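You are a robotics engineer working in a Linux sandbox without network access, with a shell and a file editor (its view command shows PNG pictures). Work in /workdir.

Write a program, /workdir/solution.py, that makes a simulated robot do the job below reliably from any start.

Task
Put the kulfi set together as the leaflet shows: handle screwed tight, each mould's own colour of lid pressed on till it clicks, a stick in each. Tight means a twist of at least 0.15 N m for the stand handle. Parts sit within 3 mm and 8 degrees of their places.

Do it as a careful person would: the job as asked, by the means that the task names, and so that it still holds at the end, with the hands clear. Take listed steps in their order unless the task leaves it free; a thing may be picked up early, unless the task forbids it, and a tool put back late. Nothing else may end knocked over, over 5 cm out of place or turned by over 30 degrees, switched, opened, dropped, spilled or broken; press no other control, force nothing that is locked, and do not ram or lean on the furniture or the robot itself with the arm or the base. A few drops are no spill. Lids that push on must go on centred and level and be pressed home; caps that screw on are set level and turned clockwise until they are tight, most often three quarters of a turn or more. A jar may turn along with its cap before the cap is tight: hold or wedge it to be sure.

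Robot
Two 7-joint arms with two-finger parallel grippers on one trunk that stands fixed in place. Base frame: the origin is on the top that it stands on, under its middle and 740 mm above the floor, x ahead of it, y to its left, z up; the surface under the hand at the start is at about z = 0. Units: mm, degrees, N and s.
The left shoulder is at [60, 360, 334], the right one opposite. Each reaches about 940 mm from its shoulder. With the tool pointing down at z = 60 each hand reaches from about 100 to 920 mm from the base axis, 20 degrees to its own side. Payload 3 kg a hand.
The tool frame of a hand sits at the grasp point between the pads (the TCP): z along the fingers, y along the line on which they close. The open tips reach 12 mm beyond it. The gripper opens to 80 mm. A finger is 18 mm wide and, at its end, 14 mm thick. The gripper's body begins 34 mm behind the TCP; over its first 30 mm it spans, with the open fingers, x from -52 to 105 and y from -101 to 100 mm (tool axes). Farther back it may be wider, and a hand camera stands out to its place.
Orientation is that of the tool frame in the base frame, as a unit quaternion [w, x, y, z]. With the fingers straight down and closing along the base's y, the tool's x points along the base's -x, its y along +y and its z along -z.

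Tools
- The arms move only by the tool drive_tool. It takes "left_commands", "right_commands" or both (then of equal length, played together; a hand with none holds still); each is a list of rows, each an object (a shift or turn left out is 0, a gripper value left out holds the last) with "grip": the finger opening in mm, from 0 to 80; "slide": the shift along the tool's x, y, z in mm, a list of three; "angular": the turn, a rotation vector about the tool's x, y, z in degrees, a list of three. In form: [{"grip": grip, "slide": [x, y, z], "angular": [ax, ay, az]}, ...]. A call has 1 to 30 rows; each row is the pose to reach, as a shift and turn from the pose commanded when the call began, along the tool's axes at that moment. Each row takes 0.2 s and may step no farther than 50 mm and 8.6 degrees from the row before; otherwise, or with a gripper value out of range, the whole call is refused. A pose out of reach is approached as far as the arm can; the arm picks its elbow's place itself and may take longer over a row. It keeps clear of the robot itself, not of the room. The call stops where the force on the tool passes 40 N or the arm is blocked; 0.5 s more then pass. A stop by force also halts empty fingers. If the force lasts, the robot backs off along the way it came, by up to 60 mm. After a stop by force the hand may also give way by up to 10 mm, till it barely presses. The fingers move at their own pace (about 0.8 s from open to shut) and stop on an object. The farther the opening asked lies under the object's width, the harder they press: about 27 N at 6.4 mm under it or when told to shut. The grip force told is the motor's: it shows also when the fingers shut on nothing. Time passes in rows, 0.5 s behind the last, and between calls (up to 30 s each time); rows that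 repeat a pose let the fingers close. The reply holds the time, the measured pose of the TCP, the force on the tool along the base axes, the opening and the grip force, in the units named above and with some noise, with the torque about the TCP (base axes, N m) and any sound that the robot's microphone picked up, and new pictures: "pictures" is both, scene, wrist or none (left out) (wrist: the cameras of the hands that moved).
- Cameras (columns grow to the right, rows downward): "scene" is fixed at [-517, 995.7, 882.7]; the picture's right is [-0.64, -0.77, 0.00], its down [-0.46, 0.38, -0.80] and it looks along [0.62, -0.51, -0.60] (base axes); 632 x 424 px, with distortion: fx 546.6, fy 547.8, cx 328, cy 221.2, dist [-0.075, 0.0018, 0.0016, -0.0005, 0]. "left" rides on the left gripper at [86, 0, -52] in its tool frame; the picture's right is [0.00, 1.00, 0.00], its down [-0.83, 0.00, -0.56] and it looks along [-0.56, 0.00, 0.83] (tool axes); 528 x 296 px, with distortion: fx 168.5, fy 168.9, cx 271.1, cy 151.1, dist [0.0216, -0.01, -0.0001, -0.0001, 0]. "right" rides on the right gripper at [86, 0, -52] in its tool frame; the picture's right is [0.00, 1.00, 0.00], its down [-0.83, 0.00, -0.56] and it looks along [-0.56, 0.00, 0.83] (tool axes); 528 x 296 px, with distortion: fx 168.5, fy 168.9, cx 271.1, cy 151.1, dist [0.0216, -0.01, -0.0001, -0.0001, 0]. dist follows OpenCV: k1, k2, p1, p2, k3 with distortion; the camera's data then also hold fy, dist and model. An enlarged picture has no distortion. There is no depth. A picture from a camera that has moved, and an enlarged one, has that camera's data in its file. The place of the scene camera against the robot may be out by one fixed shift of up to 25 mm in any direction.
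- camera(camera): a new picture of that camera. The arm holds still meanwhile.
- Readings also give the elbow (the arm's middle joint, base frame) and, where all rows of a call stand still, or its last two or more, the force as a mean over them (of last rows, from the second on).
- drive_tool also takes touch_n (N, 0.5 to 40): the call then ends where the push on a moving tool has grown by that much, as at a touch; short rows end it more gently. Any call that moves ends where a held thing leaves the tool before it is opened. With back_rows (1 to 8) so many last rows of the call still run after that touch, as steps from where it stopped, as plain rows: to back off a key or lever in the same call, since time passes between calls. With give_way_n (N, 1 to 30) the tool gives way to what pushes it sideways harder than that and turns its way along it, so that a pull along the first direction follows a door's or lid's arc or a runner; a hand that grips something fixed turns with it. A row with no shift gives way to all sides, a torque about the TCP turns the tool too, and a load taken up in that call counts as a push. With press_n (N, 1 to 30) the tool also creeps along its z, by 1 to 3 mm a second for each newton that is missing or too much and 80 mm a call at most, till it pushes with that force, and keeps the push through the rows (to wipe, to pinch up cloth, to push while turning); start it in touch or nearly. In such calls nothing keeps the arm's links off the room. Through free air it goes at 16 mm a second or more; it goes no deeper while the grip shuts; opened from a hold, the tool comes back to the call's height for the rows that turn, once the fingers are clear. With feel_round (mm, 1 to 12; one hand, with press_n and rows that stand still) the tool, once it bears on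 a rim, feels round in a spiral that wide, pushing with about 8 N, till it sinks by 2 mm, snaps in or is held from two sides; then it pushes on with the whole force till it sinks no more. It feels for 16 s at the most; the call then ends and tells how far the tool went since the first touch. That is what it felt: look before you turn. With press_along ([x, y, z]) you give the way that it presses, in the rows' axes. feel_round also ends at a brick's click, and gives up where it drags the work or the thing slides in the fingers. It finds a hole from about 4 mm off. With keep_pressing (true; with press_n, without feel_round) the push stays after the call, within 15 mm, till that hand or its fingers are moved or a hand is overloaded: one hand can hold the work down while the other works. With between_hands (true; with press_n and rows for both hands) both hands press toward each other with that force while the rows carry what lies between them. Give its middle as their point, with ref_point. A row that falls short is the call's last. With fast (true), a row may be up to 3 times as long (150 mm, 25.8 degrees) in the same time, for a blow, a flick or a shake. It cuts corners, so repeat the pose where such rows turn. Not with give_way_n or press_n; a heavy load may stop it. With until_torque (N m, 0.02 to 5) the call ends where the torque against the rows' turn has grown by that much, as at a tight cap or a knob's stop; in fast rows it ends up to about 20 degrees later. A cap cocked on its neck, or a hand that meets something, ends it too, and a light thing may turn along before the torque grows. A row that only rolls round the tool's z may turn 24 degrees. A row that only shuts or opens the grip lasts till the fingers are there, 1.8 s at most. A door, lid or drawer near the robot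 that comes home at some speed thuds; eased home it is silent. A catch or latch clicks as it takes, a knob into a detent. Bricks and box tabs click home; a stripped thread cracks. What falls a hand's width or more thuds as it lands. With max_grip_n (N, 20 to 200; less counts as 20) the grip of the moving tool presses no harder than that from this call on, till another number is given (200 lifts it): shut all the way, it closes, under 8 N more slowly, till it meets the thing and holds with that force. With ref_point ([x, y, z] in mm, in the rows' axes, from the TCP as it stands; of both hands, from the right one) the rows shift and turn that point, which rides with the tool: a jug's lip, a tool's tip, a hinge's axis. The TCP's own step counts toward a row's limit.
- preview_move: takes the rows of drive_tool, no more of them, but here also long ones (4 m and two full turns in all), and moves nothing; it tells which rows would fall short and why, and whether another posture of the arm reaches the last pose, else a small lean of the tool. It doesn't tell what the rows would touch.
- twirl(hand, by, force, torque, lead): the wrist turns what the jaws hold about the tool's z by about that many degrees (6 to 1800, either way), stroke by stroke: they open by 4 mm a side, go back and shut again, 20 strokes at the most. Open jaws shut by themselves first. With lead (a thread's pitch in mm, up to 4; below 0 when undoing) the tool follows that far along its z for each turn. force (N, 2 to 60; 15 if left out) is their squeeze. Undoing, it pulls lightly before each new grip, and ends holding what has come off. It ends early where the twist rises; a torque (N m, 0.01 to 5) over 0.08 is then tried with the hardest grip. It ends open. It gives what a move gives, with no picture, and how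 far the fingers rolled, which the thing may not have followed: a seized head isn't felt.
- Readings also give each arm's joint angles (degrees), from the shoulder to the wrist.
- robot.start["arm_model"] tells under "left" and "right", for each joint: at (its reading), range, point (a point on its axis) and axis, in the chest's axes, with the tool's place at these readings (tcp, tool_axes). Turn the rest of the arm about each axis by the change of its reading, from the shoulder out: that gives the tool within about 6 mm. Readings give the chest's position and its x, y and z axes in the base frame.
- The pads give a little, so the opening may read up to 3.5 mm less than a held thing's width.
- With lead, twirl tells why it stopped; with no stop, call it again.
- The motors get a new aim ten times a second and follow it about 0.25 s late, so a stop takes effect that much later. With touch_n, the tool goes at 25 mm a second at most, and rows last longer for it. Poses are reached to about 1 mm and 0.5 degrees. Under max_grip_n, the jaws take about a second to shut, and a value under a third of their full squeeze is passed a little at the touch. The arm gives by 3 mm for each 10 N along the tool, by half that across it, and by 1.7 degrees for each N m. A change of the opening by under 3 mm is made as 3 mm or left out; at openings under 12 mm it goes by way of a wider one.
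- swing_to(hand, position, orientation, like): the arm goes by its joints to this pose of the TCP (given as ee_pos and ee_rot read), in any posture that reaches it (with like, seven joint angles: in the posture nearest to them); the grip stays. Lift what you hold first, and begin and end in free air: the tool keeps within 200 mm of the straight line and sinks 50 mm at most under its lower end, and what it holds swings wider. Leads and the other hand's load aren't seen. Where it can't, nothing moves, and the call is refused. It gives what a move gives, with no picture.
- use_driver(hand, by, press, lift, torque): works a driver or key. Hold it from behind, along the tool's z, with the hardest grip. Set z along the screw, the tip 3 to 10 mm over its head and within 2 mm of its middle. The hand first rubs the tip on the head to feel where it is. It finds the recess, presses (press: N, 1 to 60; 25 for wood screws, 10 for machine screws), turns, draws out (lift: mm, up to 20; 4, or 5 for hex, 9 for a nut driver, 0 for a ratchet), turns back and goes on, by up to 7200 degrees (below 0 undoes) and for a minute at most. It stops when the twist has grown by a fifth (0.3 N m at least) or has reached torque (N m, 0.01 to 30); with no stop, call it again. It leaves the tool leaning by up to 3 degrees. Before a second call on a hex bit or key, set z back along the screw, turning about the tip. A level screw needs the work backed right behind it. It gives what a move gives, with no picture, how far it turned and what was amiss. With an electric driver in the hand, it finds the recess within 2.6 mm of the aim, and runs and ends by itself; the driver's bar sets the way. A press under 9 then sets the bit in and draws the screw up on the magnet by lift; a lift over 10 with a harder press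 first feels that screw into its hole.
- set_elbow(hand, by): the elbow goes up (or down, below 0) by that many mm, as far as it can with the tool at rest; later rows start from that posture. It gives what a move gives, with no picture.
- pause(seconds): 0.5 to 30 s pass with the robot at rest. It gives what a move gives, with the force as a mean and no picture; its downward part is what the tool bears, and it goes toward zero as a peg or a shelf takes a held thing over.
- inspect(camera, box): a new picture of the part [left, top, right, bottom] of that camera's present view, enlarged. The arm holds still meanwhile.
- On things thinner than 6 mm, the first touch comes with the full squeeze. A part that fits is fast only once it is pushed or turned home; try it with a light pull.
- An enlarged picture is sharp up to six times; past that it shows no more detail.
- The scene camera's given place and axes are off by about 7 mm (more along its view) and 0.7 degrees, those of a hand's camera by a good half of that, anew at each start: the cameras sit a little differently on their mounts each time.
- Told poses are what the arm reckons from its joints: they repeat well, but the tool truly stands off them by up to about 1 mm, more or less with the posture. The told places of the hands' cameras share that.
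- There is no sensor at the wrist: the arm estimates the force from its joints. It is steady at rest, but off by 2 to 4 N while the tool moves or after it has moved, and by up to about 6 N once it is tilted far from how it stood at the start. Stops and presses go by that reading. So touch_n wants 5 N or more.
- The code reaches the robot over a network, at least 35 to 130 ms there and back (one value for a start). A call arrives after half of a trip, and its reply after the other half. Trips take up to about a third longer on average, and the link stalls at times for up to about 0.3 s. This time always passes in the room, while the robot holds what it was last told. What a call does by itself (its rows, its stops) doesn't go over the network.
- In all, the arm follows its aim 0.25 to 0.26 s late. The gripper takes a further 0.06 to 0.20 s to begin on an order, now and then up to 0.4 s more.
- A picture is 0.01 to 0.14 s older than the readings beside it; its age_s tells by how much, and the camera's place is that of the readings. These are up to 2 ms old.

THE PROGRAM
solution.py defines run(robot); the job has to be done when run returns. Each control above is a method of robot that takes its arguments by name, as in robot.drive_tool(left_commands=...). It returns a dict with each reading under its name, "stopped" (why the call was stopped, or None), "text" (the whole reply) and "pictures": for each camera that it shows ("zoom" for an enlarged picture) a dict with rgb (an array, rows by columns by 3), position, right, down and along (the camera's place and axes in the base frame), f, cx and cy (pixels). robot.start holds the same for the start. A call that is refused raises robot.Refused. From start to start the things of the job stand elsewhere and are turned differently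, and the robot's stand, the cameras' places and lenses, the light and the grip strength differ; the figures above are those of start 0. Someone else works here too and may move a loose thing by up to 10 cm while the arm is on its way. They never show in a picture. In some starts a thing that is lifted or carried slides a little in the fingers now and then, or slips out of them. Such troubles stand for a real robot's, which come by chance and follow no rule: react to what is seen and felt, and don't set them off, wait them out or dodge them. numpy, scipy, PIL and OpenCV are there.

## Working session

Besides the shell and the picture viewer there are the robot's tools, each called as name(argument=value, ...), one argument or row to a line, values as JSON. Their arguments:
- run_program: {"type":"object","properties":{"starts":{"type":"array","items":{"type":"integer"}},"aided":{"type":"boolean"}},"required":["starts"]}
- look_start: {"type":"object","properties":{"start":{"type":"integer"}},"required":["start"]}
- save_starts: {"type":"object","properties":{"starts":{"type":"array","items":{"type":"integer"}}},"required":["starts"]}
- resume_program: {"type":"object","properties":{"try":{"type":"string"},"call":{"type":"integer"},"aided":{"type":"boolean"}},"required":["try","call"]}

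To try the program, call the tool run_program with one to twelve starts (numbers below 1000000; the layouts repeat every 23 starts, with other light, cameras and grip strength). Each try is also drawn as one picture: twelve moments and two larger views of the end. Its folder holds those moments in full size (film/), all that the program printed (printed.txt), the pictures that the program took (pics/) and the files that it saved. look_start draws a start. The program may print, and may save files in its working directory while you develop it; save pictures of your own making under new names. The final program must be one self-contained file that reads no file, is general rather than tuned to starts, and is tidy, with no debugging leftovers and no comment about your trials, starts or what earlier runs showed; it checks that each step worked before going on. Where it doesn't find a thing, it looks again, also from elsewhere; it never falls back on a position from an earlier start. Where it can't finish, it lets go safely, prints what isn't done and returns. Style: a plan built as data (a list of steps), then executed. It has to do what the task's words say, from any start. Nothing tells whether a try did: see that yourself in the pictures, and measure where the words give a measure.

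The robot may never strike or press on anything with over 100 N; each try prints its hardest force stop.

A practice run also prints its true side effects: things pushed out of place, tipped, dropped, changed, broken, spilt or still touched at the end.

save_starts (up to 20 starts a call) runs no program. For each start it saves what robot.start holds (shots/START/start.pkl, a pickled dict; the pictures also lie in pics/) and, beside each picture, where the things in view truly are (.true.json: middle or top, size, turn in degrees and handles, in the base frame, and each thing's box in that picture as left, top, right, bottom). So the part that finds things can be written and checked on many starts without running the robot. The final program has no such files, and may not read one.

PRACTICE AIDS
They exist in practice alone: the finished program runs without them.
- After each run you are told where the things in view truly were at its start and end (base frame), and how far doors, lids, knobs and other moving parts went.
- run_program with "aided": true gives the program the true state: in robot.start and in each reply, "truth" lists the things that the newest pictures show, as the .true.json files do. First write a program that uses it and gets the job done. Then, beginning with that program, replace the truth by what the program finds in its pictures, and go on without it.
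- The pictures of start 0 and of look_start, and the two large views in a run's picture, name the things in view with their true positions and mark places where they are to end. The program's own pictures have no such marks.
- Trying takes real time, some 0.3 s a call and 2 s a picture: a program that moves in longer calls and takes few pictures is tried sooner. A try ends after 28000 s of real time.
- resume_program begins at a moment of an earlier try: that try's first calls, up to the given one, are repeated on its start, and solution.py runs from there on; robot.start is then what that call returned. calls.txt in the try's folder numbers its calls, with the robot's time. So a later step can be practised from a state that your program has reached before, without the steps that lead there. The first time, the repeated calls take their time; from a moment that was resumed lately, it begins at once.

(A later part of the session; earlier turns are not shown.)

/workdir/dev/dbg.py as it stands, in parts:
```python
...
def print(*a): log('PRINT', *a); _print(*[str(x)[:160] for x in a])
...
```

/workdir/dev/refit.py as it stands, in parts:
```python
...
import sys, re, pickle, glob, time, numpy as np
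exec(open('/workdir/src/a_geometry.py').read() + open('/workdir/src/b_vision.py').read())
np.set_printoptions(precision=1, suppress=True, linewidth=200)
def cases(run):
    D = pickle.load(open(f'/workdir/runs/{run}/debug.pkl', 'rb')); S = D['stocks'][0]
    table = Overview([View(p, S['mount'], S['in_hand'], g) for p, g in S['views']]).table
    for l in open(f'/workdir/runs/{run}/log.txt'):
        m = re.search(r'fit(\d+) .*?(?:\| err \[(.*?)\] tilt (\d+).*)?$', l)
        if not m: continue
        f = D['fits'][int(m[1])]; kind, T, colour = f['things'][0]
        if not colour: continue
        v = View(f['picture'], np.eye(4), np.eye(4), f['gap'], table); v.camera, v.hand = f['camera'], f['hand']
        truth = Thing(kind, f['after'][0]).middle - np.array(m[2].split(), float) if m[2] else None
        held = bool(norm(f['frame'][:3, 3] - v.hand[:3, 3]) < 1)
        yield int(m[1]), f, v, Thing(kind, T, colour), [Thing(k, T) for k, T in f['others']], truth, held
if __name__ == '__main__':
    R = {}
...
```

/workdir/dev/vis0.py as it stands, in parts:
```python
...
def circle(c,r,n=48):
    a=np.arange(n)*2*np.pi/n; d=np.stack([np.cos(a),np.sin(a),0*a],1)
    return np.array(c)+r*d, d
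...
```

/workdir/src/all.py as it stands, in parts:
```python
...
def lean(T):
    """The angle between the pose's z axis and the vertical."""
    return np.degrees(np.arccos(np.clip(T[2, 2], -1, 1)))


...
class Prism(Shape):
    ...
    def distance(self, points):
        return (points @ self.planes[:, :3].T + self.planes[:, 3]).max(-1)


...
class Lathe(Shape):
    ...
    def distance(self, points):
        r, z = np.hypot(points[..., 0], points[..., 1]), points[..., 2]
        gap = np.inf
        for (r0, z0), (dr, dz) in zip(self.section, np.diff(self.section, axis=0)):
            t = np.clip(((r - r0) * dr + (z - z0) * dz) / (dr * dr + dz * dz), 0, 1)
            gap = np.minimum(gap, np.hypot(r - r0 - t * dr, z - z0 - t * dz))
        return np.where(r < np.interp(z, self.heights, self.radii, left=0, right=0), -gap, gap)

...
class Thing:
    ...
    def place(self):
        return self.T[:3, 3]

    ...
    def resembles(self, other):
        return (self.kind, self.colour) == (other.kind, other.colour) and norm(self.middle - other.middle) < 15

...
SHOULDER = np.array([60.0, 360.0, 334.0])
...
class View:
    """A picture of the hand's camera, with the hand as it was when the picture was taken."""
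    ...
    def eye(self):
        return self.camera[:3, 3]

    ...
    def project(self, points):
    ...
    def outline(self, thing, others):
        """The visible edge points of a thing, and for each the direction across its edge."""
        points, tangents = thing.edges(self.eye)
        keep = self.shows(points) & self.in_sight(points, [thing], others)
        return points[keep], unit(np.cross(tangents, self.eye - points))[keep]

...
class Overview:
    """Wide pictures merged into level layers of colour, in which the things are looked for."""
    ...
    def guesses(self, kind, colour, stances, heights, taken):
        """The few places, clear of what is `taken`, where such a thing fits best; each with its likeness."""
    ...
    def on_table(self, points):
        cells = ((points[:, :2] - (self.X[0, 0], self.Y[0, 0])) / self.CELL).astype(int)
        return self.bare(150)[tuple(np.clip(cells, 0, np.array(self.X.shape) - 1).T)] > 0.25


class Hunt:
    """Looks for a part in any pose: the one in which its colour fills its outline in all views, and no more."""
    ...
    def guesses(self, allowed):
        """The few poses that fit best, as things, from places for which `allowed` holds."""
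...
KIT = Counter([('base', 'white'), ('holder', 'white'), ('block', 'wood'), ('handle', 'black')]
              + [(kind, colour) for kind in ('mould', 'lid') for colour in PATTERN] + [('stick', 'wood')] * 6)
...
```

```bash
cd /workdir; cat > dev/sf.py <<'E'
"""sf.py out cols size run:k[,k..] ...  -> overlay of fits (before: red, after: green)"""
import sys, pickle, glob, time, numpy as np, cv2
sys.path.insert(0, '/workdir/src')
from all import *
np.set_printoptions(precision=1, suppress=True, linewidth=220)
def load(run):
    return pickle.load(open(glob.glob(f'/workdir/runs/{run}/debug.pkl')[0], 'rb'))
def mkview(f):
    v = View(f['picture'], np.eye(4), np.eye(4), f['gap'], f.get('table')); v.camera, v.hand = f['camera'], f['hand']; return v
def overlay(v, things, others=(), sc=1.0, cols=((0, 0, 255), (0, 160, 0), (255, 0, 0), (255, 0, 255), (0, 0, 0))):
    im = cv2.resize(np.ascontiguousarray(v.picture['rgb'][..., ::-1]), None, fx=sc, fy=sc, interpolation=cv2.INTER_CUBIC)
    for col, th in zip(cols, things):
        p, n = v.outline(th, others)
        for u in v.project(p): cv2.circle(im, tuple(((u + .5) * sc * 16 - 8).round().astype(int)), 16 if col[1] else 10, col, -1, cv2.LINE_AA, 4)
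    return im
def montage(ims, cols):
    h = max(i.shape[0] for i in ims); w = max(i.shape[1] for i in ims); M = np.zeros((-(-len(ims) // cols) * h, min(cols, len(ims)) * w, 3), np.uint8)
    for k, i in enumerate(ims): M[k // cols * h:k // cols * h + i.shape[0], k % cols * w:k % cols * w + i.shape[1]] = i
    return M
if __name__ == '__main__':
    ims = []; cols = int(sys.argv[2]); size = int(sys.argv[3])
    for a in sys.argv[4:]:
        run, ks = a.split(':'); D = load(run)
        for k in ks.split(','):
            f = D['fits'][int(k.rstrip('n'))]; kind, T, colour = f['thing']
            for w in f['views']:
                im = overlay(mkview(w), [] if k.endswith('n') else [Thing(kind, T, colour), Thing(kind, f['after'], colour)], [Thing(k, T) for k, T in f['others']], size / 528)
                cv2.putText(im, f"{run}:{k} q={f['q']:.2f}", (3, 14), 0, 0.45, (0, 0, 0), 1); ims.append(im)
    cv2.imwrite(sys.argv[1], montage(ims, cols))
E
cat > v/h3.py <<'E'
import sys; sys.path.insert(0,'/workdir/dev')
from sf import *
for run in ('020_start19','020_start1'):
    D=load(run)
    last=None
    for k,S in enumerate(D['stocks']):
        if len(S['views'])!=6 or S['n']==last or k<2: continue
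        last=S['n']
        views=[View(p,S['mount'],S['in_hand'],g) for p,g in S['views']]
        O=Overview(views)
        th=[Thing(*t) for t in S['things']]
        # drop strays from the list: lying things and lids off their original places
        first=[Thing(*t) for t in D['stocks'][1]['things']]
        keep=[t for t in th if t.place[2]>5 and lean(t.T)<10 or t.kind not in('lid','stick') or any(t.resembles(o) for o in first)]
        strays=[t for t in th if t not in keep]
        miss=KIT-Counter((t.kind,t.colour) for t in keep)
        print(run,k,S['n'],dict(miss),[(str(t),t.middle,round(lean(t.T)),round(t.heading)) for t in strays])
        leaflet=[t for t in th if t.kind=='leaflet'][0]
        for kind,colour in miss:
            t0=time.time()
            g=Hunt(kind,colour,views,keep).guesses(lambda p:(norm((p-SHOULDER)[:,:2],axis=1)<800)&(leaflet.distance(p)>0)&O.on_table(p))
            print('    ',kind,colour,f'{time.time()-t0:.1f}s',[(t.middle,round(lean(t.T)),round(t.heading)) for t in g])
E
python3 v/h3.py 2>&1 | sed 's/array//g' | cut -c1-330
```

```text
/workdir/src/all.py:585: RuntimeWarning: overflow encountered in cast
  return view, np.dstack([depth, match, way]).astype(np.float32)
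020_start19 2 386 {('lid', 'yellow'): 1} [('yellow lid', ([537. ,  60. ,   9.6]), 0, 0)]
     lid yellow 2.2s [(([528.9,  60.7,  24.9]), 60, -89)]
020_start19 3 390 {('lid', 'yellow'): 1} [('yellow lid', ([537. ,  33. ,   9.6]), 0, 0)]
     lid yellow 1.9s [(([528.9,  60.7,  24.9]), 60, -89)]
020_start19 4 393 {('lid', 'yellow'): 1} [('yellow lid', ([438. , 165. ,   9.6]), 0, 0)]
     lid yellow 1.8s [(([528.9,  60.7,  24.9]), 60, -89)]
020_start19 5 396 {('lid', 'yellow'): 1} []
     lid yellow 1.7s [(([528.9,  60.7,  24.9]), 60, -89)]
020_start19 7 491 {('lid', 'yellow'): 1} [('yellow lid', ([537. ,  60. ,   9.6]), 0, 0)]
     lid yellow 1.8s []
020_start19 8 495 {('lid', 'yellow'): 1} [('yellow lid', ([537. ,  33. ,   9.6]), 0, 0)]
     lid yellow 1.9s []
020_start19 9 498 {('lid', 'yellow'): 1} []
     lid yellow 2.0s []
020_start19 11 534 {('lid', 'yellow'): 1} [('yellow lid', ([537. ,  60. ,   9.6]), 0, 0)]
     lid yellow 2.0s [(([524.6,  68.5,  25.7]), 86, 136), (([529.5,  62. ,  22.3]), 106, 110)]
020_start19 12 537 {('lid', 'yellow'): 1} [('yellow lid', ([537. ,  33. ,   9.6]), 0, 0)]
     lid yellow 2.0s [(([524.6,  68.5,  25.7]), 86, 136), (([529.5,  62. ,  22.3]), 106, 110)]
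020_start19 13 540 {('lid', 'yellow'): 1} []
     lid yellow 2.0s [(([524.6,  68.5,  25.7]), 86, 136), (([529.5,  62. ,  22.3]), 106, 110)]
020_start19 15 576 {('lid', 'yellow'): 1} [('yellow lid', ([537. ,  60. ,   9.6]), 0, 0)]
     lid yellow 2.1s [(([529.3,  59.7,  27.4]), 61, -76), (([529.3,  63. ,  23. ]), 106, 111)]
020_start19 16 579 {('lid', 'yellow'): 1} [('yellow lid', ([540. ,  33. ,   9.6]), 0, 0)]
     lid yellow 2.2s [(([529.3,  59.7,  27.4]), 61, -76), (([529.3,  63. ,  23. ]), 106, 111)]
020_start19 17 582 {('lid', 'yellow'): 1} []
     lid yellow 1.8s [(([529.3,  59.7,  27.4]), 61, -76), (([529.3,  63. ,  23. ]), 106, 111)]
020_start1 2 406 {('lid', 'yellow'): 1} [('yellow lid', ([558. , 264. ,   9.6]), 0, 0)]
     lid yellow 2.1s [(([548.1, 264.5,  12. ]), 150, -125), (([554.9, 265.1,  15.8]), 6, -59), (([556.5, 266. ,   9. ]), 163, -23), (([550.2, 269.2,  18.5]), 39, -104)]
020_start1 3 409 {('lid', 'yellow'): 1} [('yellow lid', ([561.8, 265.4,  10.8]), 1, 0)]
     lid yellow 2.1s [(([548.1, 264.5,  12. ]), 150, -125), (([554.9, 265.1,  15.8]), 6, -59), (([556.5, 266. ,   9. ]), 163, -23), (([550.2, 269.2,  18.5]), 39, -104)]
020_start1 4 431 {('lid', 'yellow'): 2} [('yellow lid', ([ 381. , -162. ,    9.6]), 0, 0), ('yellow lid', ([561.8, 265.4,  10.8]), 1, 0)]
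     lid yellow 2.1s [(([556.1, 264.7,  10.9]), 170, 163), (([554.1, 265.7,  18. ]), 1, -60), (([551.5, 265.5,  10.4]), 155, -141), (([550.3, 267.9,  18.6]), 40, -94)]
020_start1 5 436 {('lid', 'yellow'): 2} [('yellow lid', ([ 382.1, -161.6,    9.6]), 0, 0), ('yellow lid', ([561.8, 265.4,  10.8]), 1, 0)]
     lid yellow 1.9s [(([556.1, 264.7,  10.9]), 170, 163), (([554.1, 265.7,  18. ]), 1, -60), (([551.5, 265.5,  10.4]), 155, -141), (([550.3, 267.9,  18.6]), 40, -94)]
020_start1 6 485 {('lid', 'pink'): 1, ('lid', 'yellow'): 1} [('pink lid', ([381. , 243. ,   9.6]), 0, 0), ('yellow lid', ([561.8, 265.4,  10.8]), 1, 0)]
     lid pink 2.0s [(([381.3, 236.1,  18.7]), 37, -74), (([373.8, 245.3,  16.7]), 23, 18), (([385.5, 247.6,  20.2]), 30, -81), (([381. , 250.3,  18.6]), 25, -68)]
     lid yellow 1.8s [(([552.1, 264.5,  10. ]), 158, -158), (([555.5, 265.5,  10.3]), 178, -104), (([554.6, 264.4,  16.9]), 7, -27), (([552.2, 264.9,  16.6]), 49, -8)]
020_start1 7 488 {('lid', 'pink'): 1, ('lid', 'yellow'): 1} [('pink lid', ([380.5, 244.1,   9.6]), 0, 0), ('yellow lid', ([561.8, 265.4,  10.8]), 1, 0)]
     lid pink 1.9s [(([381.3, 236.1,  18.7]), 37, -74), (([373.8, 245.3,  16.7]), 23, 18), (([385.5, 247.6,  20.2]), 30, -81), (([381. , 250.3,  18.6]), 25, -68)]
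     lid yellow 1.8s [(([552.1, 264.5,  10. ]), 158, -158), (([555.5, 265.5,  10.3]), 178, -104), (([554.6, 264.4,  16.9]), 7, -27), (([552.2, 264.9,  16.6]), 49, -8)]
020_start1 8 551 {('lid', 'yellow'): 1} [('yellow lid', ([556.9, 265.1,  10.9]), 1, 0)]
     lid yellow 2.0s [(([556.9, 265.9,   8.5]), 162, 178), (([554.4, 264.4,  17.1]), 11, -42), (([551.8, 265.6,   9.8]), 158, 28), (([543.8, 265.8,  14.6]), 137, 82)]
020_start1 9 576 {('lid', 'yellow'): 1} [('yellow lid', ([562.1, 266.3,  11.2]), 1, 0)]
     lid yellow 2.0s [(([556.1, 265.7,  10.4]), 169, 167), (([554.7, 264.3,  17.4]), 5, -25), (([550.6, 268.6,  18.4]), 40, -96), (([551.3, 264. ,  10.6]), 156, 48)]
020_start1 10 602 {('lid', 'yellow'): 1} [('yellow lid', ([557.3, 264.7,  11.3]), 1, 0)]
     lid yellow 1.8s [(([554.1, 266.4,  18.6]), 2, -69), (([555.7, 265.1,  10.5]), 169, -26), (([551.5, 265.9,  10.1]), 157, 44), (([555.4, 263.7,  16.8]), 18, 16)]
020_start1 11 649 {('lid', 'yellow'): 1, ('stick', 'wood'): 1} [('yellow lid', ([557.3, 264.7,  11.3]), 1, 0), ('stick', ([384., 288.,   3.]), 90, 153)]
     lid yellow 2.1s [(([555. , 265.7,  17. ]), 4, -63), (([557.3, 265.6,   8.5]), 164, -179), (([550.2, 264.7,  11.4]), 152, -130), (([543. , 269.2,  16.8]), 127, 154)]
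     stick wood 1.8s [(([384.7, 288. ,   7.5]), 89, 153), (([386.1, 287.4,   7.4]), 91, -27)]
020_start1 12 652 {('lid', 'yellow'): 1, ('stick', 'wood'): 1} [('yellow lid', ([557.3, 264.7,  11.3]), 1, 0), ('stick', ([386.7, 288.5,   2.6]), 90, 153)]
     lid yellow 2.1s [(([555. , 265.7,  17. ]), 4, -63), (([557.3, 265.6,   8.5]), 164, -179), (([550.2, 264.7,  11.4]), 152, -130), (([543. , 269.2,  16.8]), 127, 154)]
     stick wood 1.6s [(([384.7, 288. ,   7.5]), 89, 153), (([386.1, 287.4,   7.4]), 91, -27)]
020_start1 13 721 {('lid', 'yellow'): 1, ('stick', 'wood'): 2} [('yellow lid', ([557.3, 264.7,  11.3]), 1, 0), ('stick', ([386.7, 288.5,   2.6]), 90, 153)]
     lid yellow 1.8s [(([555.7, 266. ,   9.2]), 167, 178), (([554.5, 264.8,  17.1]), 11, -56), (([547.1, 263.8,  12.5]), 148, -128), (([553.8, 264.9,  15.3]), 21, -60)]
     stick wood 2.0s [(([385. , 287.9,   7.2]), 90, 153), (([386.6, 286.8,   7. ]), 90, -27)]
020_start1 14 769 {('lid', 'yellow'): 1, ('stick', 'wood'): 2} [('yellow lid', ([557.3, 264.7,  11.3]), 1, 0), ('stick', ([386.7, 288.5,   2.6]), 90, 153), ('stick', ([408., 276.,   3.]), 90, 153)]
     lid yellow 2.0s [(([555.9, 265.1,  11.1]), 174, 153), (([555.9, 265.3,  15.2]), 11, -48), (([550.2, 267.3,   9.9]), 149, -21), (([551. , 265.4,  16.8]), 45, 125)]
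     stick wood 2.0s [(([385.8, 287.6,   7.1]), 90, -27), (([385.6, 287.6,   6.8]), 90, 153)]
020_start1 15 772 {('lid', 'yellow'): 1, ('stick', 'wood'): 2} [('yellow lid', ([557.3, 264.7,  11.3]), 1, 0), ('stick', ([386.7, 288.5,   2.6]), 90, 153), ('stick', ([396.9, 285.9,   3. ]), 90, -26)]
     lid yellow 2.0s [(([555.9, 265.1,  11.1]), 174, 153), (([555.9, 265.3,  15.2]), 11, -48), (([550.2, 267.3,   9.9]), 149, -21), (([551. , 265.4,  16.8]), 45, 125)]
     stick wood 1.9s [(([385.8, 287.6,   7.1]), 90, -27), (([385.6, 287.6,   6.8]), 90, 153)]
020_start1 16 809 {('lid', 'yellow'): 1, ('stick', 'wood'): 3} [('yellow lid', ([557.3, 264.7,  11.3]), 1, 0), ('stick', ([386.7, 288.5,   2.6]), 90, 153), ('stick', ([366., 297.,   3.]), 90, 153)]
     lid yellow 2.0s [(([555.6, 265.7,  10.3]), 169, 169), (([555.3, 265.1,  15.6]), 9, -42), (([551.4, 266.9,  10.3]), 157, 26), (([552.7, 264.5,  16.6]), 49, -7)]
     stick wood 1.9s [(([385. , 287.9,   7.4]), 89, 153), (([387.8, 286.5,   7. ]), 91, -27)]
020_start1 17 812 {('lid', 'yellow'): 1, ('stick', 'wood'): 3} [('yellow lid', ([557.3, 264.7,  11.3]), 1, 0), ('stick', ([386.7, 288.5,   2.6]), 90, 153), ('stick', ([414., 273.,   3.]), 90, 153)]
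     lid yellow 1.8s [(([555.6, 265.7,  10.3]), 169, 169), (([555.3, 265.1,  15.6]), 9, -42), (([551.4, 266.9,  10.3]), 157, 26), (([552.7, 264.5,  16.6]), 49, -7)]
     stick wood 1.9s [(([385. , 287.9,   7.4]), 89, 153), (([387.8, 286.5,   7. ]), 91, -27)]
020_start1 18 815 {('lid', 'yellow'): 1, ('stick', 'wood'): 3} [('yellow lid', ([557.3, 264.7,  11.3]), 1, 0), ('stick', ([386.7, 288.5,   2.6]), 90, 153), ('stick', ([342., 309.,   3.]), 90, 153)]
     lid yellow 1.9s [(([555.6, 265.7,  10.3]), 169, 169), (([555.3, 265.1,  15.6]), 9, -42), (([551.4, 266.9,  10.3]), 157, 26), (([552.7, 264.5,  16.6]), 49, -7)]
     stick wood 1.9s [(([385. , 287.9,   7.4]), 89, 153), (([387.8, 286.5,   7. ]), 91, -27)]
020_start1 19 818 {('lid', 'yellow'): 1, ('stick', 'wood'): 3} [('yellow lid', ([557.3, 264.7,  11.3]), 1, 0), ('stick', ([386.7, 288.5,   2.6]), 90, 153), ('stick', ([438., 261.,   3.]), 90, 153)]
     lid yellow 2.2s [(([555.6, 265.7,  10.3]), 169, 169), (([555.3, 265.1,  15.6]), 9, -42), (([551.4, 266.9,  10.3]), 157, 26), (([552.7, 264.5,  16.6]), 49, -7)]
     stick wood 2.0s [(([385. , 287.9,   7.4]), 89, 153), (([387.8, 286.5,   7. ]), 91, -27)]
020_start1 20 821 {('lid', 'yellow'): 1, ('stick', 'wood'): 3} [('yellow lid', ([557.3, 264.7,  11.3]), 1, 0), ('stick', ([386.7, 288.5,   2.6]), 90, 153), ('stick', ([183.,  -3.,   3.]), 90, 60)]
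     lid yellow 2.0s [(([555.6, 265.7,  10.3]), 169, 169), (([555.3, 265.1,  15.6]), 9, -42), (([551.4, 266.9,  10.3]), 157, 26), (([552.7, 264.5,  16.6]), 49, -7)]
     stick wood 1.9s [(([385. , 287.9,   7.4]), 89, 153), (([387.8, 286.5,   7. ]), 91, -27)]
020_start1 21 824 {('lid', 'yellow'): 1, ('stick', 'wood'): 3} [('yellow lid', ([557.3, 264.7,  11.3]), 1, 0), ('stick', ([386.7, 288.5,   2.6]), 90, 153), ('stick', ([184.7,  -0.7,   2.3]), 90, -119)]
     lid yellow 2.0s [(([555.6, 265.7,  10.3]), 169, 169), (([555.3, 265.1,  15.6]), 9, -42), (([551.4, 266.9,  10.3]), 157, 26), (([552.7, 264.5,  16.6]), 49, -7)]
     stick wood 1.9s [(([385. , 287.9,   7.4]), 89, 153), (([387.8, 286.5,   7. ]), 91, -27)]
020_start1 22 845 {('lid', 'yellow'): 1, ('stick', 'wood'): 3} [('yellow lid', ([557.3, 264.7,  11.3]), 1, 0), ('stick', ([285., -39.,   3.]), 90, 51), ('stick', ([386.7, 288.5,   2.6]), 90, 153), ('stick', ([267., -60.,   3.]), 90, 51)]
     lid yellow 1.7s [(([556.9, 264.5,  10.5]), 171, -175), (([551.3, 265.1,  10.5]), 156, 47), (([555.6, 265.3,  14.5]), 17, -34), (([553.7, 264.7,  15.9]), 38, 129)]
     stick wood 1.5s [(([384.5, 288.1,   7.5]), 90, 153), (([385.8, 287.5,   7. ]), 90, -26), (([285. , -36.6,   6.4]), 85, 53), (([284.6, -35.8,   9.7]), 94, -128)]
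020_start1 23 848 {('lid', 'yellow'): 1, ('stick', 'wood'): 3} [('yellow lid', ([557.3, 264.7,  11.3]), 1, 0), ('stick', ([286.9, -38.2,   2.7]), 90, 52), ('stick', ([386.7, 288.5,   2.6]), 90, 153), ('stick', ([267., -60.,   3.]), 90, 51)]
     lid yellow 2.0s [(([556.9, 264.5,  10.5]), 171, -175), (([551.3, 265.1,  10.5]), 156, 47), (([555.6, 265.3,  14.5]), 17, -34), (([553.7, 264.7,  15.9]), 38, 129)]
     stick wood 1.8s [(([384.5, 288.1,   7.5]), 90, 153), (([385.8, 287.5,   7. ]), 90, -26), (([285. , -36.6,   6.4]), 85, 53), (([284.6, -35.8,   9.7]), 94, -128)]
020_start1 24 851 {('lid', 'yellow'): 1, ('stick', 'wood'): 3} [('yellow lid', ([557.3, 264.7,  11.3]), 1, 0), ('stick', ([286.9, -38.2,   2.7]), 90, 52), ('stick', ([386.7, 288.5,   2.6]), 90, 153), ('stick', ([303., -15.,   3.]), 90, 51)]
     lid yellow 2.0s [(([556.9, 264.5,  10.5]), 171, -175), (([551.3, 265.1,  10.5]), 156, 47), (([555.6, 265.3,  14.5]), 17, -34), (([553.7, 264.7,  15.9]), 38, 129)]
     stick wood 1.9s [(([384.5, 288.1,   7.5]), 90, 153), (([385.8, 287.5,   7. ]), 90, -26), (([285. , -36.6,   6.4]), 85, 53), (([284.6, -35.8,   9.7]), 94, -128)]
020_start1 25 854 {('lid', 'yellow'): 1, ('stick', 'wood'): 3} [('yellow lid', ([557.3, 264.7,  11.3]), 1, 0), ('stick', ([286.9, -38.2,   2.7]), 90, 52), ('stick', ([386.7, 288.5,   2.6]), 90, 153), ('stick', ([408., 276.,   3.]), 90, 153)]
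     lid yellow 2.1s [(([556.9, 264.5,  10.5]), 171, -175), (([551.3, 265.1,  10.5]), 156, 47), (([555.6, 265.3,  14.5]), 17, -34), (([553.7, 264.7,  15.9]), 38, 129)]
     stick wood 1.8s [(([384.5, 288.1,   7.5]), 90, 153), (([385.8, 287.5,   7. ]), 90, -26), (([285. , -36.6,   6.4]), 85, 53), (([284.6, -35.8,   9.7]), 94, -128)]
020_start1 26 857 {('lid', 'yellow'): 1, ('stick', 'wood'): 3} [('yellow lid', ([557.3, 264.7,  11.3]), 1, 0), ('stick', ([286.9, -38.2,   2.7]), 90, 52), ('stick', ([386.7, 288.5,   2.6]), 90, 153), ('stick', ([360., 300.,   3.]), 90, 153)]
     lid yellow 1.8s [(([556.9, 264.5,  10.5]), 171, -175), (([551.3, 265.1,  10.5]), 156, 47), (([555.6, 265.3,  14.5]), 17, -34), (([553.7, 264.7,  15.9]), 38, 129)]
     stick wood 1.8s [(([384.5, 288.1,   7.5]), 90, 153), (([385.8, 287.5,   7. ]), 90, -26), (([285. , -36.6,   6.4]), 85, 53), (([284.6, -35.8,   9.7]), 94, -128)]
020_start1 27 860 {('lid', 'yellow'): 1, ('stick', 'wood'): 3} [('yellow lid', ([557.3, 264.7,  11.3]), 1, 0), ('stick', ([286.9, -38.2,   2.7]), 90, 52), ('stick', ([386.7, 288.5,   2.6]), 90, 153), ('stick', ([252., -81.,   3.]), 90, 54)]
     lid yellow 1.8s [(([556.9, 264.5,  10.5]), 171, -175), (([551.3, 265.1,  10.5]), 156, 47), (([555.6, 265.3,  14.5]), 17, -34), (([553.7, 264.7,  15.9]), 38, 129)]
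     stick wood 1.6s [(([384.5, 288.1,   7.5]), 90, 153), (([385.8, 287.5,   7. ]), 90, -26), (([285. , -36.6,   6.4]), 85, 53), (([284.6, -35.8,   9.7]), 94, -128)]
020_start1 28 863 {('lid', 'yellow'): 1, ('stick', 'wood'): 3} [('yellow lid', ([557.3, 264.7,  11.3]), 1, 0), ('stick', ([286.9, -38.2,   2.7]), 90, 52), ('stick', ([386.7, 288.5,   2.6]), 90, 153), ('stick', ([321.,   6.,   3.]), 90, 51)]
     lid yellow 1.9s [(([556.9, 264.5,  10.5]), 171, -175), (([551.3, 265.1,  10.5]), 156, 47), (([555.6, 265.3,  14.5]), 17, -34), (([553.7, 264.7,  15.9]), 38, 129)]
     stick wood 1.8s [(([384.5, 288.1,   7.5]), 90, 153), (([385.8, 287.5,   7. ]), 90, -26), (([285. , -36.6,   6.4]), 85, 53), (([284.6, -35.8,   9.7]), 94, -128)]
020_start1 29 866 {('lid', 'yellow'): 1, ('stick', 'wood'): 3} [('yellow lid', ([557.3, 264.7,  11.3]), 1, 0), ('stick', ([286.9, -38.2,   2.7]), 90, 52), ('stick', ([386.7, 288.5,   2.6]), 90, 153)]
     lid yellow 2.0s [(([556.9, 264.5,  10.5]), 171, -175), (([551.3, 265.1,  10.5]), 156, 47), (([555.6, 265.3,  14.5]), 17, -34), (([553.7, 264.7,  15.9]), 38, 129)]
     stick wood 1.5s [(([384.5, 288.1,   7.5]), 90, 153), (([385.8, 287.5,   7. ]), 90, -26), (([285. , -36.6,   6.4]), 85, 53), (([284.6, -35.8,   9.7]), 94, -128)]
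020_start1 31 911 {('lid', 'yellow'): 1, ('stick', 'wood'): 3} [('yellow lid', ([557.3, 264.7,  11.3]), 1, 0), ('stick', ([386.7, 288.5,   2.6]), 90, 153), ('stick', ([408., 276.,   3.]), 90, 153)]
     lid yellow 1.5s [(([556.3, 265.1,   9.4]), 166, 177), (([553.8, 263.8,  17.8]), 6, -32), (([553.8, 264.9,  15.9]), 37, 118), (([545.8, 264.5,  13.5]), 144, -133)]
     stick wood 1.6s [(([385.5, 287.5,   6.7]), 91, -27), (([385.3, 287.8,   7. ]), 89, 153)]
020_start1 32 914 {('lid', 'yellow'): 1, ('stick', 'wood'): 3} [('yellow lid', ([557.3, 264.7,  11.3]), 1, 0), ('stick', ([386.7, 288.5,   2.6]), 90, 153), ('stick', ([360., 300.,   3.]), 90, 153)]
     lid yellow 1.8s [(([556.3, 265.1,   9.4]), 166, 177), (([553.8, 263.8,  17.8]), 6, -32), (([553.8, 264.9,  15.9]), 37, 118), (([545.8, 264.5,  13.5]), 144, -133)]
     stick wood 1.7s [(([385.5, 287.5,   6.7]), 91, -27), (([385.3, 287.8,   7. ]), 89, 153)]
020_start1 33 917 {('lid', 'yellow'): 1, ('stick', 'wood'): 3} [('yellow lid', ([557.3, 264.7,  11.3]), 1, 0), ('stick', ([386.7, 288.5,   2.6]), 90, 153), ('stick', ([372.3, 295.1,   3.7]), 90, 154)]
     lid yellow 1.9s [(([556.3, 265.1,   9.4]), 166, 177), (([553.8, 263.8,  17.8]), 6, -32), (([553.8, 264.9,  15.9]), 37, 118), (([545.8, 264.5,  13.5]), 144, -133)]
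     stick wood 1.6s [(([385.5, 287.5,   6.7]), 91, -27), (([385.3, 287.8,   7. ]), 89, 153)]
020_start1 34 936 {('lid', 'yellow'): 1, ('stick', 'wood'): 3} [('yellow lid', ([557.3, 264.7,  11.3]), 1, 0), ('stick', ([386.7, 288.5,   2.6]), 90, 153), ('stick', ([408., 276.,   3.]), 90, 153), ('stick', ([372.3, 295.1,   3.7]), 90, 154)]
     lid yellow 1.7s [(([556.7, 264.8,   9.8]), 166, 157), (([554.9, 265.1,  17.7]), 3, -63), (([550.6, 267.8,  18.3]), 42, -95), (([547.5, 265.8,  13.9]), 142, -140)]
     stick wood 1.6s [(([386.8, 286.9,   7.5]), 90, 153), (([386.1, 287.1,   7.2]), 90, -27)]
020_start1 35 939 {('lid', 'yellow'): 1, ('stick', 'wood'): 3} [('yellow lid', ([557.3, 264.7,  11.3]), 1, 0), ('stick', ([386.7, 288.5,   2.6]), 90, 153), ('stick', ([372.3, 295.1,   3.7]), 90, 154), ('stick', ([150., 609.,   3.]), 90, 69)]
     lid yellow 2.0s [(([556.7, 264.8,   9.8]), 166, 157), (([554.9, 265.1,  17.7]), 3, -63), (([550.6, 267.8,  18.3]), 42, -95), (([547.5, 265.8,  13.9]), 142, -140)]
     stick wood 1.7s [(([386.8, 286.9,   7.5]), 90, 153), (([386.1, 287.1,   7.2]), 90, -27)]
020_start1 36 942 {('lid', 'yellow'): 1, ('stick', 'wood'): 3} [('yellow lid', ([557.3, 264.7,  11.3]), 1, 0), ('stick', ([386.7, 288.5,   2.6]), 90, 153), ('stick', ([372.3, 295.1,   3.7]), 90, 154), ('stick', ([150.6, 606.2,   1.9]), 91, 70)]
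     lid yellow 1.7s [(([556.7, 264.8,   9.8]), 166, 157), (([554.9, 265.1,  17.7]), 3, -63), (([550.6, 267.8,  18.3]), 42, -95), (([547.5, 265.8,  13.9]), 142, -140)]
     stick wood 1.9s [(([386.8, 286.9,   7.5]), 90, 153), (([386.1, 287.1,   7.2]), 90, -27)]
020_start1 37 967 {('lid', 'yellow'): 1, ('stick', 'wood'): 3} [('yellow lid', ([557.3, 264.7,  11.3]), 1, 0), ('stick', ([386.7, 288.5,   2.6]), 90, 153), ('stick', ([408., 276.,   3.]), 90, 153), ('stick', ([372.3, 295.1,   3.7]), 90, 154)]
     lid yellow 1.8s [(([557. , 265.3,   9.6]), 165, 178), (([555.7, 264.8,  15.4]), 11, -29), (([551.8, 264.4,  10.8]), 155, -140), (([553.4, 264.7,  16.1]), 46, -16)]
     stick wood 1.4s [(([384.9, 287.6,   6.8]), 89, 154), (([385.9, 287.4,   7.3]), 90, -27)]
020_start1 38 970 {('lid', 'yellow'): 1, ('stick', 'wood'): 3} [('yellow lid', ([557.3, 264.7,  11.3]), 1, 0), ('stick', ([386.7, 288.5,   2.6]), 90, 153), ('stick', ([372.3, 295.1,   3.7]), 90, 154), ('stick', ([150. , 605.6,   1.5]), 91, 70)]
     lid yellow 1.8s [(([557. , 265.3,   9.6]), 165, 178), (([555.7, 264.8,  15.4]), 11, -29), (([551.8, 264.4,  10.8]), 155, -140), (([553.4, 264.7,  16.1]), 46, -16)]
     stick wood 1.8s [(([384.9, 287.6,   6.8]), 89, 154), (([385.9, 287.4,   7.3]), 90, -27)]
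```

```bash
cd /workdir && ls && ls dev src v old runs 2>/dev/null | head -150 && wc -l src/*.py && cat dev/build
```

```text
__pycache__
dev
old
pics
runs
shots
solution.py
src
start0
v
dev:
b1.py
build
dbg.py
e1.py
e10.py
e2.py
e3.py
e4.py
e5.py
e6.py
e7.py
e8.py
e9.py
ed.py
g1.py
g2.py
grid.py
h1.py
last
leaf.py
lib0.py
m1.py
m19.pkl
m2.py
m3.py
m4.py
mont.py
ranges.py
refit.py
sf.py
show
show2
st.py
sv.py
t1.py
t2.py
vis0.py

old:
a_geometry.py
all.py
b_vision.py
c_arm.py
d_job.py

runs:
002_start1
004_start19
005_start19
006_start19
007_start19
008_start19
009_start19
010_start19
011_start19
012_start19
013_start19
014_start19
015_start14
015_start2
016_start0
016_start1
016_start10
016_start11
016_start3
016_start4
016_start5
016_start6
016_start7
016_start8
016_start9
017_start1
017_start19
017_start3
017_start5
018_start1
018_start19
018_start3
018_start5
019_start1
019_start19
019_start3
019_start5
020_start1
020_start19
020_start3
020_start5

src:
a_geometry.py
all.py
b_vision.py
c_arm.py
d_job.py

v:
a.png
b.png
c.png
c1.py
d.png
h1.py
h2.py
h3.py
m0.png
m1.png
m2.png
m3.png
s1.py
s2.py
   297 src/a_geometry.py
  1592 src/all.py
   346 src/b_vision.py
   251 src/c_arm.py
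   698 src/d_job.py
  3184 total
#!/bin/bash
cd /workdir; cat src/a_geometry.py src/b_vision.py src/c_arm.py src/d_job.py > src/all.py
if [ "$1" = final ]; then cp src/all.py solution.py; else (cat src/all.py; echo "STOP_AFTER = ${1:-99}; SKIP = ${SKIP:-0}"; cat dev/dbg.py) > solution.py; fi
python3 -m py_compile solution.py && wc -l src/all.py
```

```bash
cd /workdir && cat src/a_geometry.py
```

```text
"""Put the kulfi set together as its leaflet shows.

The left arm does the work and its camera does the looking; the right arm is lifted out of the way.
Things are found by colour in wide pictures, then measured by fitting their edges in enlarged ones.
Lengths are in mm, angles in degrees, forces in N; a pose is a 4 x 4 matrix in the base frame.
"""
import functools
import itertools
from collections import Counter, namedtuple

import cv2
import numpy as np
from numpy.linalg import inv, norm
from scipy.ndimage import gaussian_filter1d
from scipy.optimize import least_squares
from scipy.spatial import ConvexHull
from scipy.spatial.transform import Rotation


class Trouble(Exception):
    """A step did not work out; the robot looks round and tries again."""


# ---------------------------------------------------------------------------------------- poses

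AHEAD, LEFT, UP = np.eye(3)


def pose(position=(0, 0, 0), turn=(0, 0, 0)):
    """One pose, or a stack of poses if the arguments are stacks; the helpers below take either."""
    position, turn = np.broadcast_arrays(position, turn)
    T = np.zeros(position.shape[:-1] + (4, 4))
    T[..., :3, :3] = Rotation.from_rotvec(turn.astype(float), degrees=True).as_matrix()
    T[..., :3, 3], T[..., 3, 3] = position, 1
    return T


def spin(angle, axis=UP):
    return pose(turn=np.multiply.outer(angle, axis))


def raised(T, height):
    return pose(np.multiply.outer(height, UP)) @ T


def moved(T, points):
    return points @ T[..., :3, :3].swapaxes(-1, -2) + (T[:3, 3] if T.ndim == 2 else T[:, None, :3, 3])


def unit(v):
    return v / (norm(v, axis=-1, keepdims=True) + 1e-9)


def direction(angle):
    a = np.radians(angle)
    return np.stack([np.cos(a), np.sin(a), 0 * a], -1)


def bearing(v):
    return np.degrees(np.arctan2(v[..., 1], v[..., 0]))


def wrapped(angle, middle=0.0, period=360.0):
    return (angle - middle + period / 2) % period + middle - period / 2


def lean(T):
    """The angle between the pose's z axis and the vertical."""
    return np.degrees(np.arccos(np.clip(T[2, 2], -1, 1)))


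def upright(T):
    """The pose at the same place and heading, with its z axis straight up."""
    return pose(T[:3, 3], (0, 0, bearing(T[:3, 0])))


def ramp(x, low, high):
    return np.clip((x - low) / (high - low), 0, 1)


def disc(radius):
    return cv2.getStructuringElement(cv2.MORPH_ELLIPSE, (2 * int(radius) + 1,) * 2)


# --------------------------------------------------------------------------------------- shapes

def ring(radius, z, centre=(0, 0, 0), start=0, span=360):
    """Points on a level arc, and the arc's direction at each."""
    count = int(np.clip(radius * span / 130, 20, 72))
    angles = start + span * (np.arange(count) + 0.5) / count
    return np.add(centre, (0, 0, z)) + radius * direction(angles), direction(angles + 90)


class Shape:
    """A solid in its own frame: `distance` is below zero inside, `bounds` are two opposite corners."""

    def outward(self, points):
        return unit(np.stack([self.distance(points + e) - self.distance(points - e) for e in 0.01 * np.eye(3)], -1))

    def surface(self, spacing, margin=0.0):
        """Points about `spacing` apart and `margin` outside the solid, in no order."""
        axes = [np.arange(low - margin - 0.47 * spacing, high + margin + spacing, spacing)
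                for low, high in self.bounds.T]
        points = np.stack(np.meshgrid(*axes), -1).reshape(-1, 3)
        points = points[abs(self.distance(points) - margin - spacing / 3) < 0.57 * spacing]
        for _ in range(3):
            points = points - (self.distance(points) - margin)[:, None] * self.outward(points)
        return np.random.default_rng(0).permutation(points)

    def skin(self):
        return self.surface(3)


class Prism(Shape):
    """A convex outline in the x-z plane, drawn out from y0 to y1."""

    def __init__(self, outline, y0, y1):
        self.corners = np.array([(x, y, z) for x, z in outline for y in (y0, y1)], float)
        self.planes = np.unique(ConvexHull(self.corners).equations.round(6), axis=0)
        self.bounds = np.array([self.corners.min(0), self.corners.max(0)])

    def distance(self, points):
        return (points @ self.planes[:, :3].T + self.planes[:, 3]).max(-1)


def box(x0, x1, y0, y1, z0, z1):
    return Prism([(x0, z0), (x1, z0), (x1, z1), (x0, z1)], y0, y1)


class Lathe(Shape):
    """A round solid from its (radius, z) profile, with the rings and walls that show as edges."""

    def __init__(self, profile, rings=(), walls=()):
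        self.radii, self.heights = np.array(profile, float).T
        self.section = np.array([(0, profile[0][1]), *profile, (0, profile[-1][1])], float)
        self.radius, self.height = self.radii.max(), self.heights[-1]
        self.bounds = np.array([(-self.radius, -self.radius, 0), (self.radius, self.radius, self.height)])
        self.rings, self.walls = list(rings), [(profile[k], profile[k + 1]) for k in walls]

    def distance(self, points):
        r, z = np.hypot(points[..., 0], points[..., 1]), points[..., 2]
        gap = np.inf
        for (r0, z0), (dr, dz) in zip(self.section, np.diff(self.section, axis=0)):
            t = np.clip(((r - r0) * dr + (z - z0) * dz) / (dr * dr + dz * dz), 0, 1)
            gap = np.minimum(gap, np.hypot(r - r0 - t * dr, z - z0 - t * dz))
        return np.where(r < np.interp(z, self.heights, self.radii, left=0, right=0), -gap, gap)

    def stances(self):
        """How it can rest over the origin: upright, on its side with its top towards x, and upside down."""
        slope = np.degrees(np.arctan2(self.radius - self.radii[0], self.heights[self.radii.argmax()]))
        return [pose(), pose((-self.height / 2, 0, self.radii[0]), (0, 90 - slope, 0)),
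                pose(self.height * UP, (0, 180, 0))]

    def edges(self, eye):
        """Edge points and edge directions for a camera at `eye`."""
        lines = list(self.rings)
        for (r0, z0), (r1, z1) in self.walls:
            grazing = (r0 + (r1 - r0) / (z1 - z0) * (eye[2] - z0)) / np.hypot(eye[0], eye[1])
            if abs(grazing) < 0.9:
                t = np.linspace(0.08, 0.92, int(np.clip((z1 - z0) / 4, 3, 20)))[:, None]
                for side in (-1, 1):
                    out = direction(bearing(eye) + side * np.degrees(np.arccos(grazing)))
                    a, b = r0 * out + (0, 0, z0), r1 * out + (0, 0, z1)
                    lines.append((a + t * (b - a), unit(b - a) + 0 * t))
        return [np.concatenate(column) for column in zip(*lines)]


SEATS = [56 * direction(60.0 * k) for k in range(6)]


class Holder(Lathe):
    """A hub on a plate of six rings."""

    def __init__(self):
        rings = [ring(14, 22)]
        for k, seat in enumerate(SEATS):
            rings += [ring(17.15, 4, seat), ring(30.1, 4, seat, 60 * k - 85, 170)]
        super().__init__([(14, 0), (14, 22)], rings)
        self.radius = 86.1
        self.bounds[:, :2] = [[-self.radius], [self.radius]]

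    def distance(self, points):
        x, y, z = np.moveaxis(points, -1, 0)
        to_seat = np.min([np.hypot(x - seat[0], y - seat[1]) for seat in SEATS], 0)
        in_plan = np.maximum(np.minimum(to_seat - 30.1, np.hypot(x, y) - 45), 17.15 - to_seat)
        return np.minimum(np.maximum(in_plan, abs(z - 2) - 2), super().distance(points))


SHAPES = {
    'base': Lathe([(77.8, 0), (77.8, 4.7), (10.5, 4.7), (10.5, 44), (7.5, 44), (7.5, 60), (3, 65), (3, 74)],
                  [ring(77.8, 4.7, start=a, span=120) for a in (0, 120, 240)]
                  + [ring(15, 10.5, seat) for seat in SEATS]),
    'holder': Holder(),
    'handle': Lathe([(13.5, 0), (13.5, 11), (6.1, 17), (6.1, 67), (15, 72.5), (15, 86), (13.3, 88)],
                    [ring(13.5, 0.1), ring(13.5, 11), ring(15, 72.5), ring(14.6, 87)], [0, 2, 4]),
    'mould': Lathe([(13.4, 0), (19, 85)], [ring(13.4, 0), ring(19, 85), ring(17.2, 85)], [0]),
    'lid': Lathe([(21.9, 0), (21.9, 13), (6.8, 13), (6.8, 19.2)],
                 [ring(21.9, 0), ring(19.4, 0), ring(21.9, 13), ring(6.8, 19.2), ring(5.1, 19.2)], [0]),
    'stick': Lathe([(3, 0), (3, 125)], [ring(2.3, 0), ring(3, 0.9), ring(3, 124.1), ring(2.3, 125)], [0]),
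    'block': box(-107, 107, -25, 25, 0, 39),
    'leaflet': Prism([(0, 0), (143, 280), (260, 280), (260, 0)], -220, 220),
    'leaflet foot': box(0, 40, -208, 208, 0, 10),
    'arm foot': Lathe([(95, 0), (95, 125), (70, 150), (70, 330)]),
    'arm heel': Prism([(-155, 0), (-155, 70), (-70, 130), (-30, 130), (-30, 0)], -85, 85),
    'pole': Lathe([(45, 0), (45, 100), (20, 100), (20, 520)]),
    'pole plate': box(-115, 78, -30, 30, 95, 135),
}
BLOCK_HOLES = [pose((34 * (k - 2.5), 0, 4)) for k in range(6)]


class Thing:
    def __init__(self, kind, T, colour=None):
        self.kind, self.T, self.colour, self.shape = kind, T, colour, SHAPES[kind]

    def __str__(self):
        return f'{self.colour} {self.kind}' if self.kind in ('mould', 'lid') else self.kind

    @property
    def place(self):
        return self.T[:3, 3]

    @property
    def middle(self):
        return moved(self.T, self.shape.bounds.mean(0))

    @property
    def top(self):
        return moved(self.T, self.shape.height * UP)

    @property
    def heading(self):
        """The bearing of its x axis or, if it lies on its side, of its top end."""
        return bearing(self.T[:3, 2 if 45 < lean(self.T) < 135 else 0])

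    @property
    def stands(self):
        """Whether it is upright on the table or in the block."""
        return lean(self.T) < 6 and self.place[2] < 7

    @property
    def skin(self):
        return moved(self.T, self.shape.skin)

    def resembles(self, other):
        return (self.kind, self.colour) == (other.kind, other.colour) and norm(self.middle - other.middle) < 15

    def distance(self, points):
        return self.shape.distance(moved(inv(self.T), points))

    def edges(self, eye):
        points, tangents = self.shape.edges(moved(inv(self.T), eye))
        return moved(self.T, points), tangents @ self.T[:3, :3].T


SHOULDER = np.array([60.0, 360.0, 334.0])
FIXTURES = [Thing(kind, pose((60, y, 0))) for kind in ('arm foot', 'arm heel') for y in (360, -360)]
FIXTURES += [Thing('pole', pose()), Thing('pole plate', pose())]
PALM = [Prism([(-17, -34), (17, -34), (22, -60), (30, -90), (30, -110), (-30, -110), (-30, -90), (-22, -60)],
              -101, 101),
        box(-52, -28, -15, 15, -82, -42), box(-50, 50, -50, 50, -265, -110)]
CAMERA = Prism([(70, -55), (88, -43), (107, -70), (88, -95), (30, -105), (30, -88)], -15, 15)
EYE = np.array([86.0, 0.0, -52.0])


@functools.lru_cache(None)
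def fingers(gap):
    """The two fingers in the tool's frame."""
    return [box(-9, 9, side * gap / 2, side * (gap / 2 + thick), top, bottom)
            for side in (-1, 1) for thick, top, bottom in ((14.5, -9, 11.5), (20, -17, -9), (26, -34, -17))]


@functools.lru_cache(None)
def hand_skin(gap):
    """Points on the fingers and a little outside the rest of the hand, in the tool's frame."""
    body = [solid.surface(spacing, 3) for solid, spacing in zip(PALM + [CAMERA], (6, 6, 16, 6))]
    return np.concatenate([finger.surface(5) for finger in fingers(gap)] + body)


def distance_to(solids, points):
    return functools.reduce(np.minimum, (solid.distance(points) for solid in solids), np.inf)


def overlaps(thing, others):
    return np.min(distance_to(others, thing.skin[:300])) < -5


def rest_on_table(thing):
    """If the thing is seen very nearly in one of its stances on the table, take it to be exactly so."""
    for stance in thing.shape.stances:
        turned = Thing(thing.kind, spin(thing.heading - Thing(thing.kind, stance).heading) @ stance)
        shift = thing.middle - turned.middle
        if abs(lean(stance) - lean(thing.T)) < 230 / max(thing.shape.height, 30) and abs(shift[2]) < 2.5:
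            thing.T = pose(shift * (1, 1, 0)) @ turned.T
```

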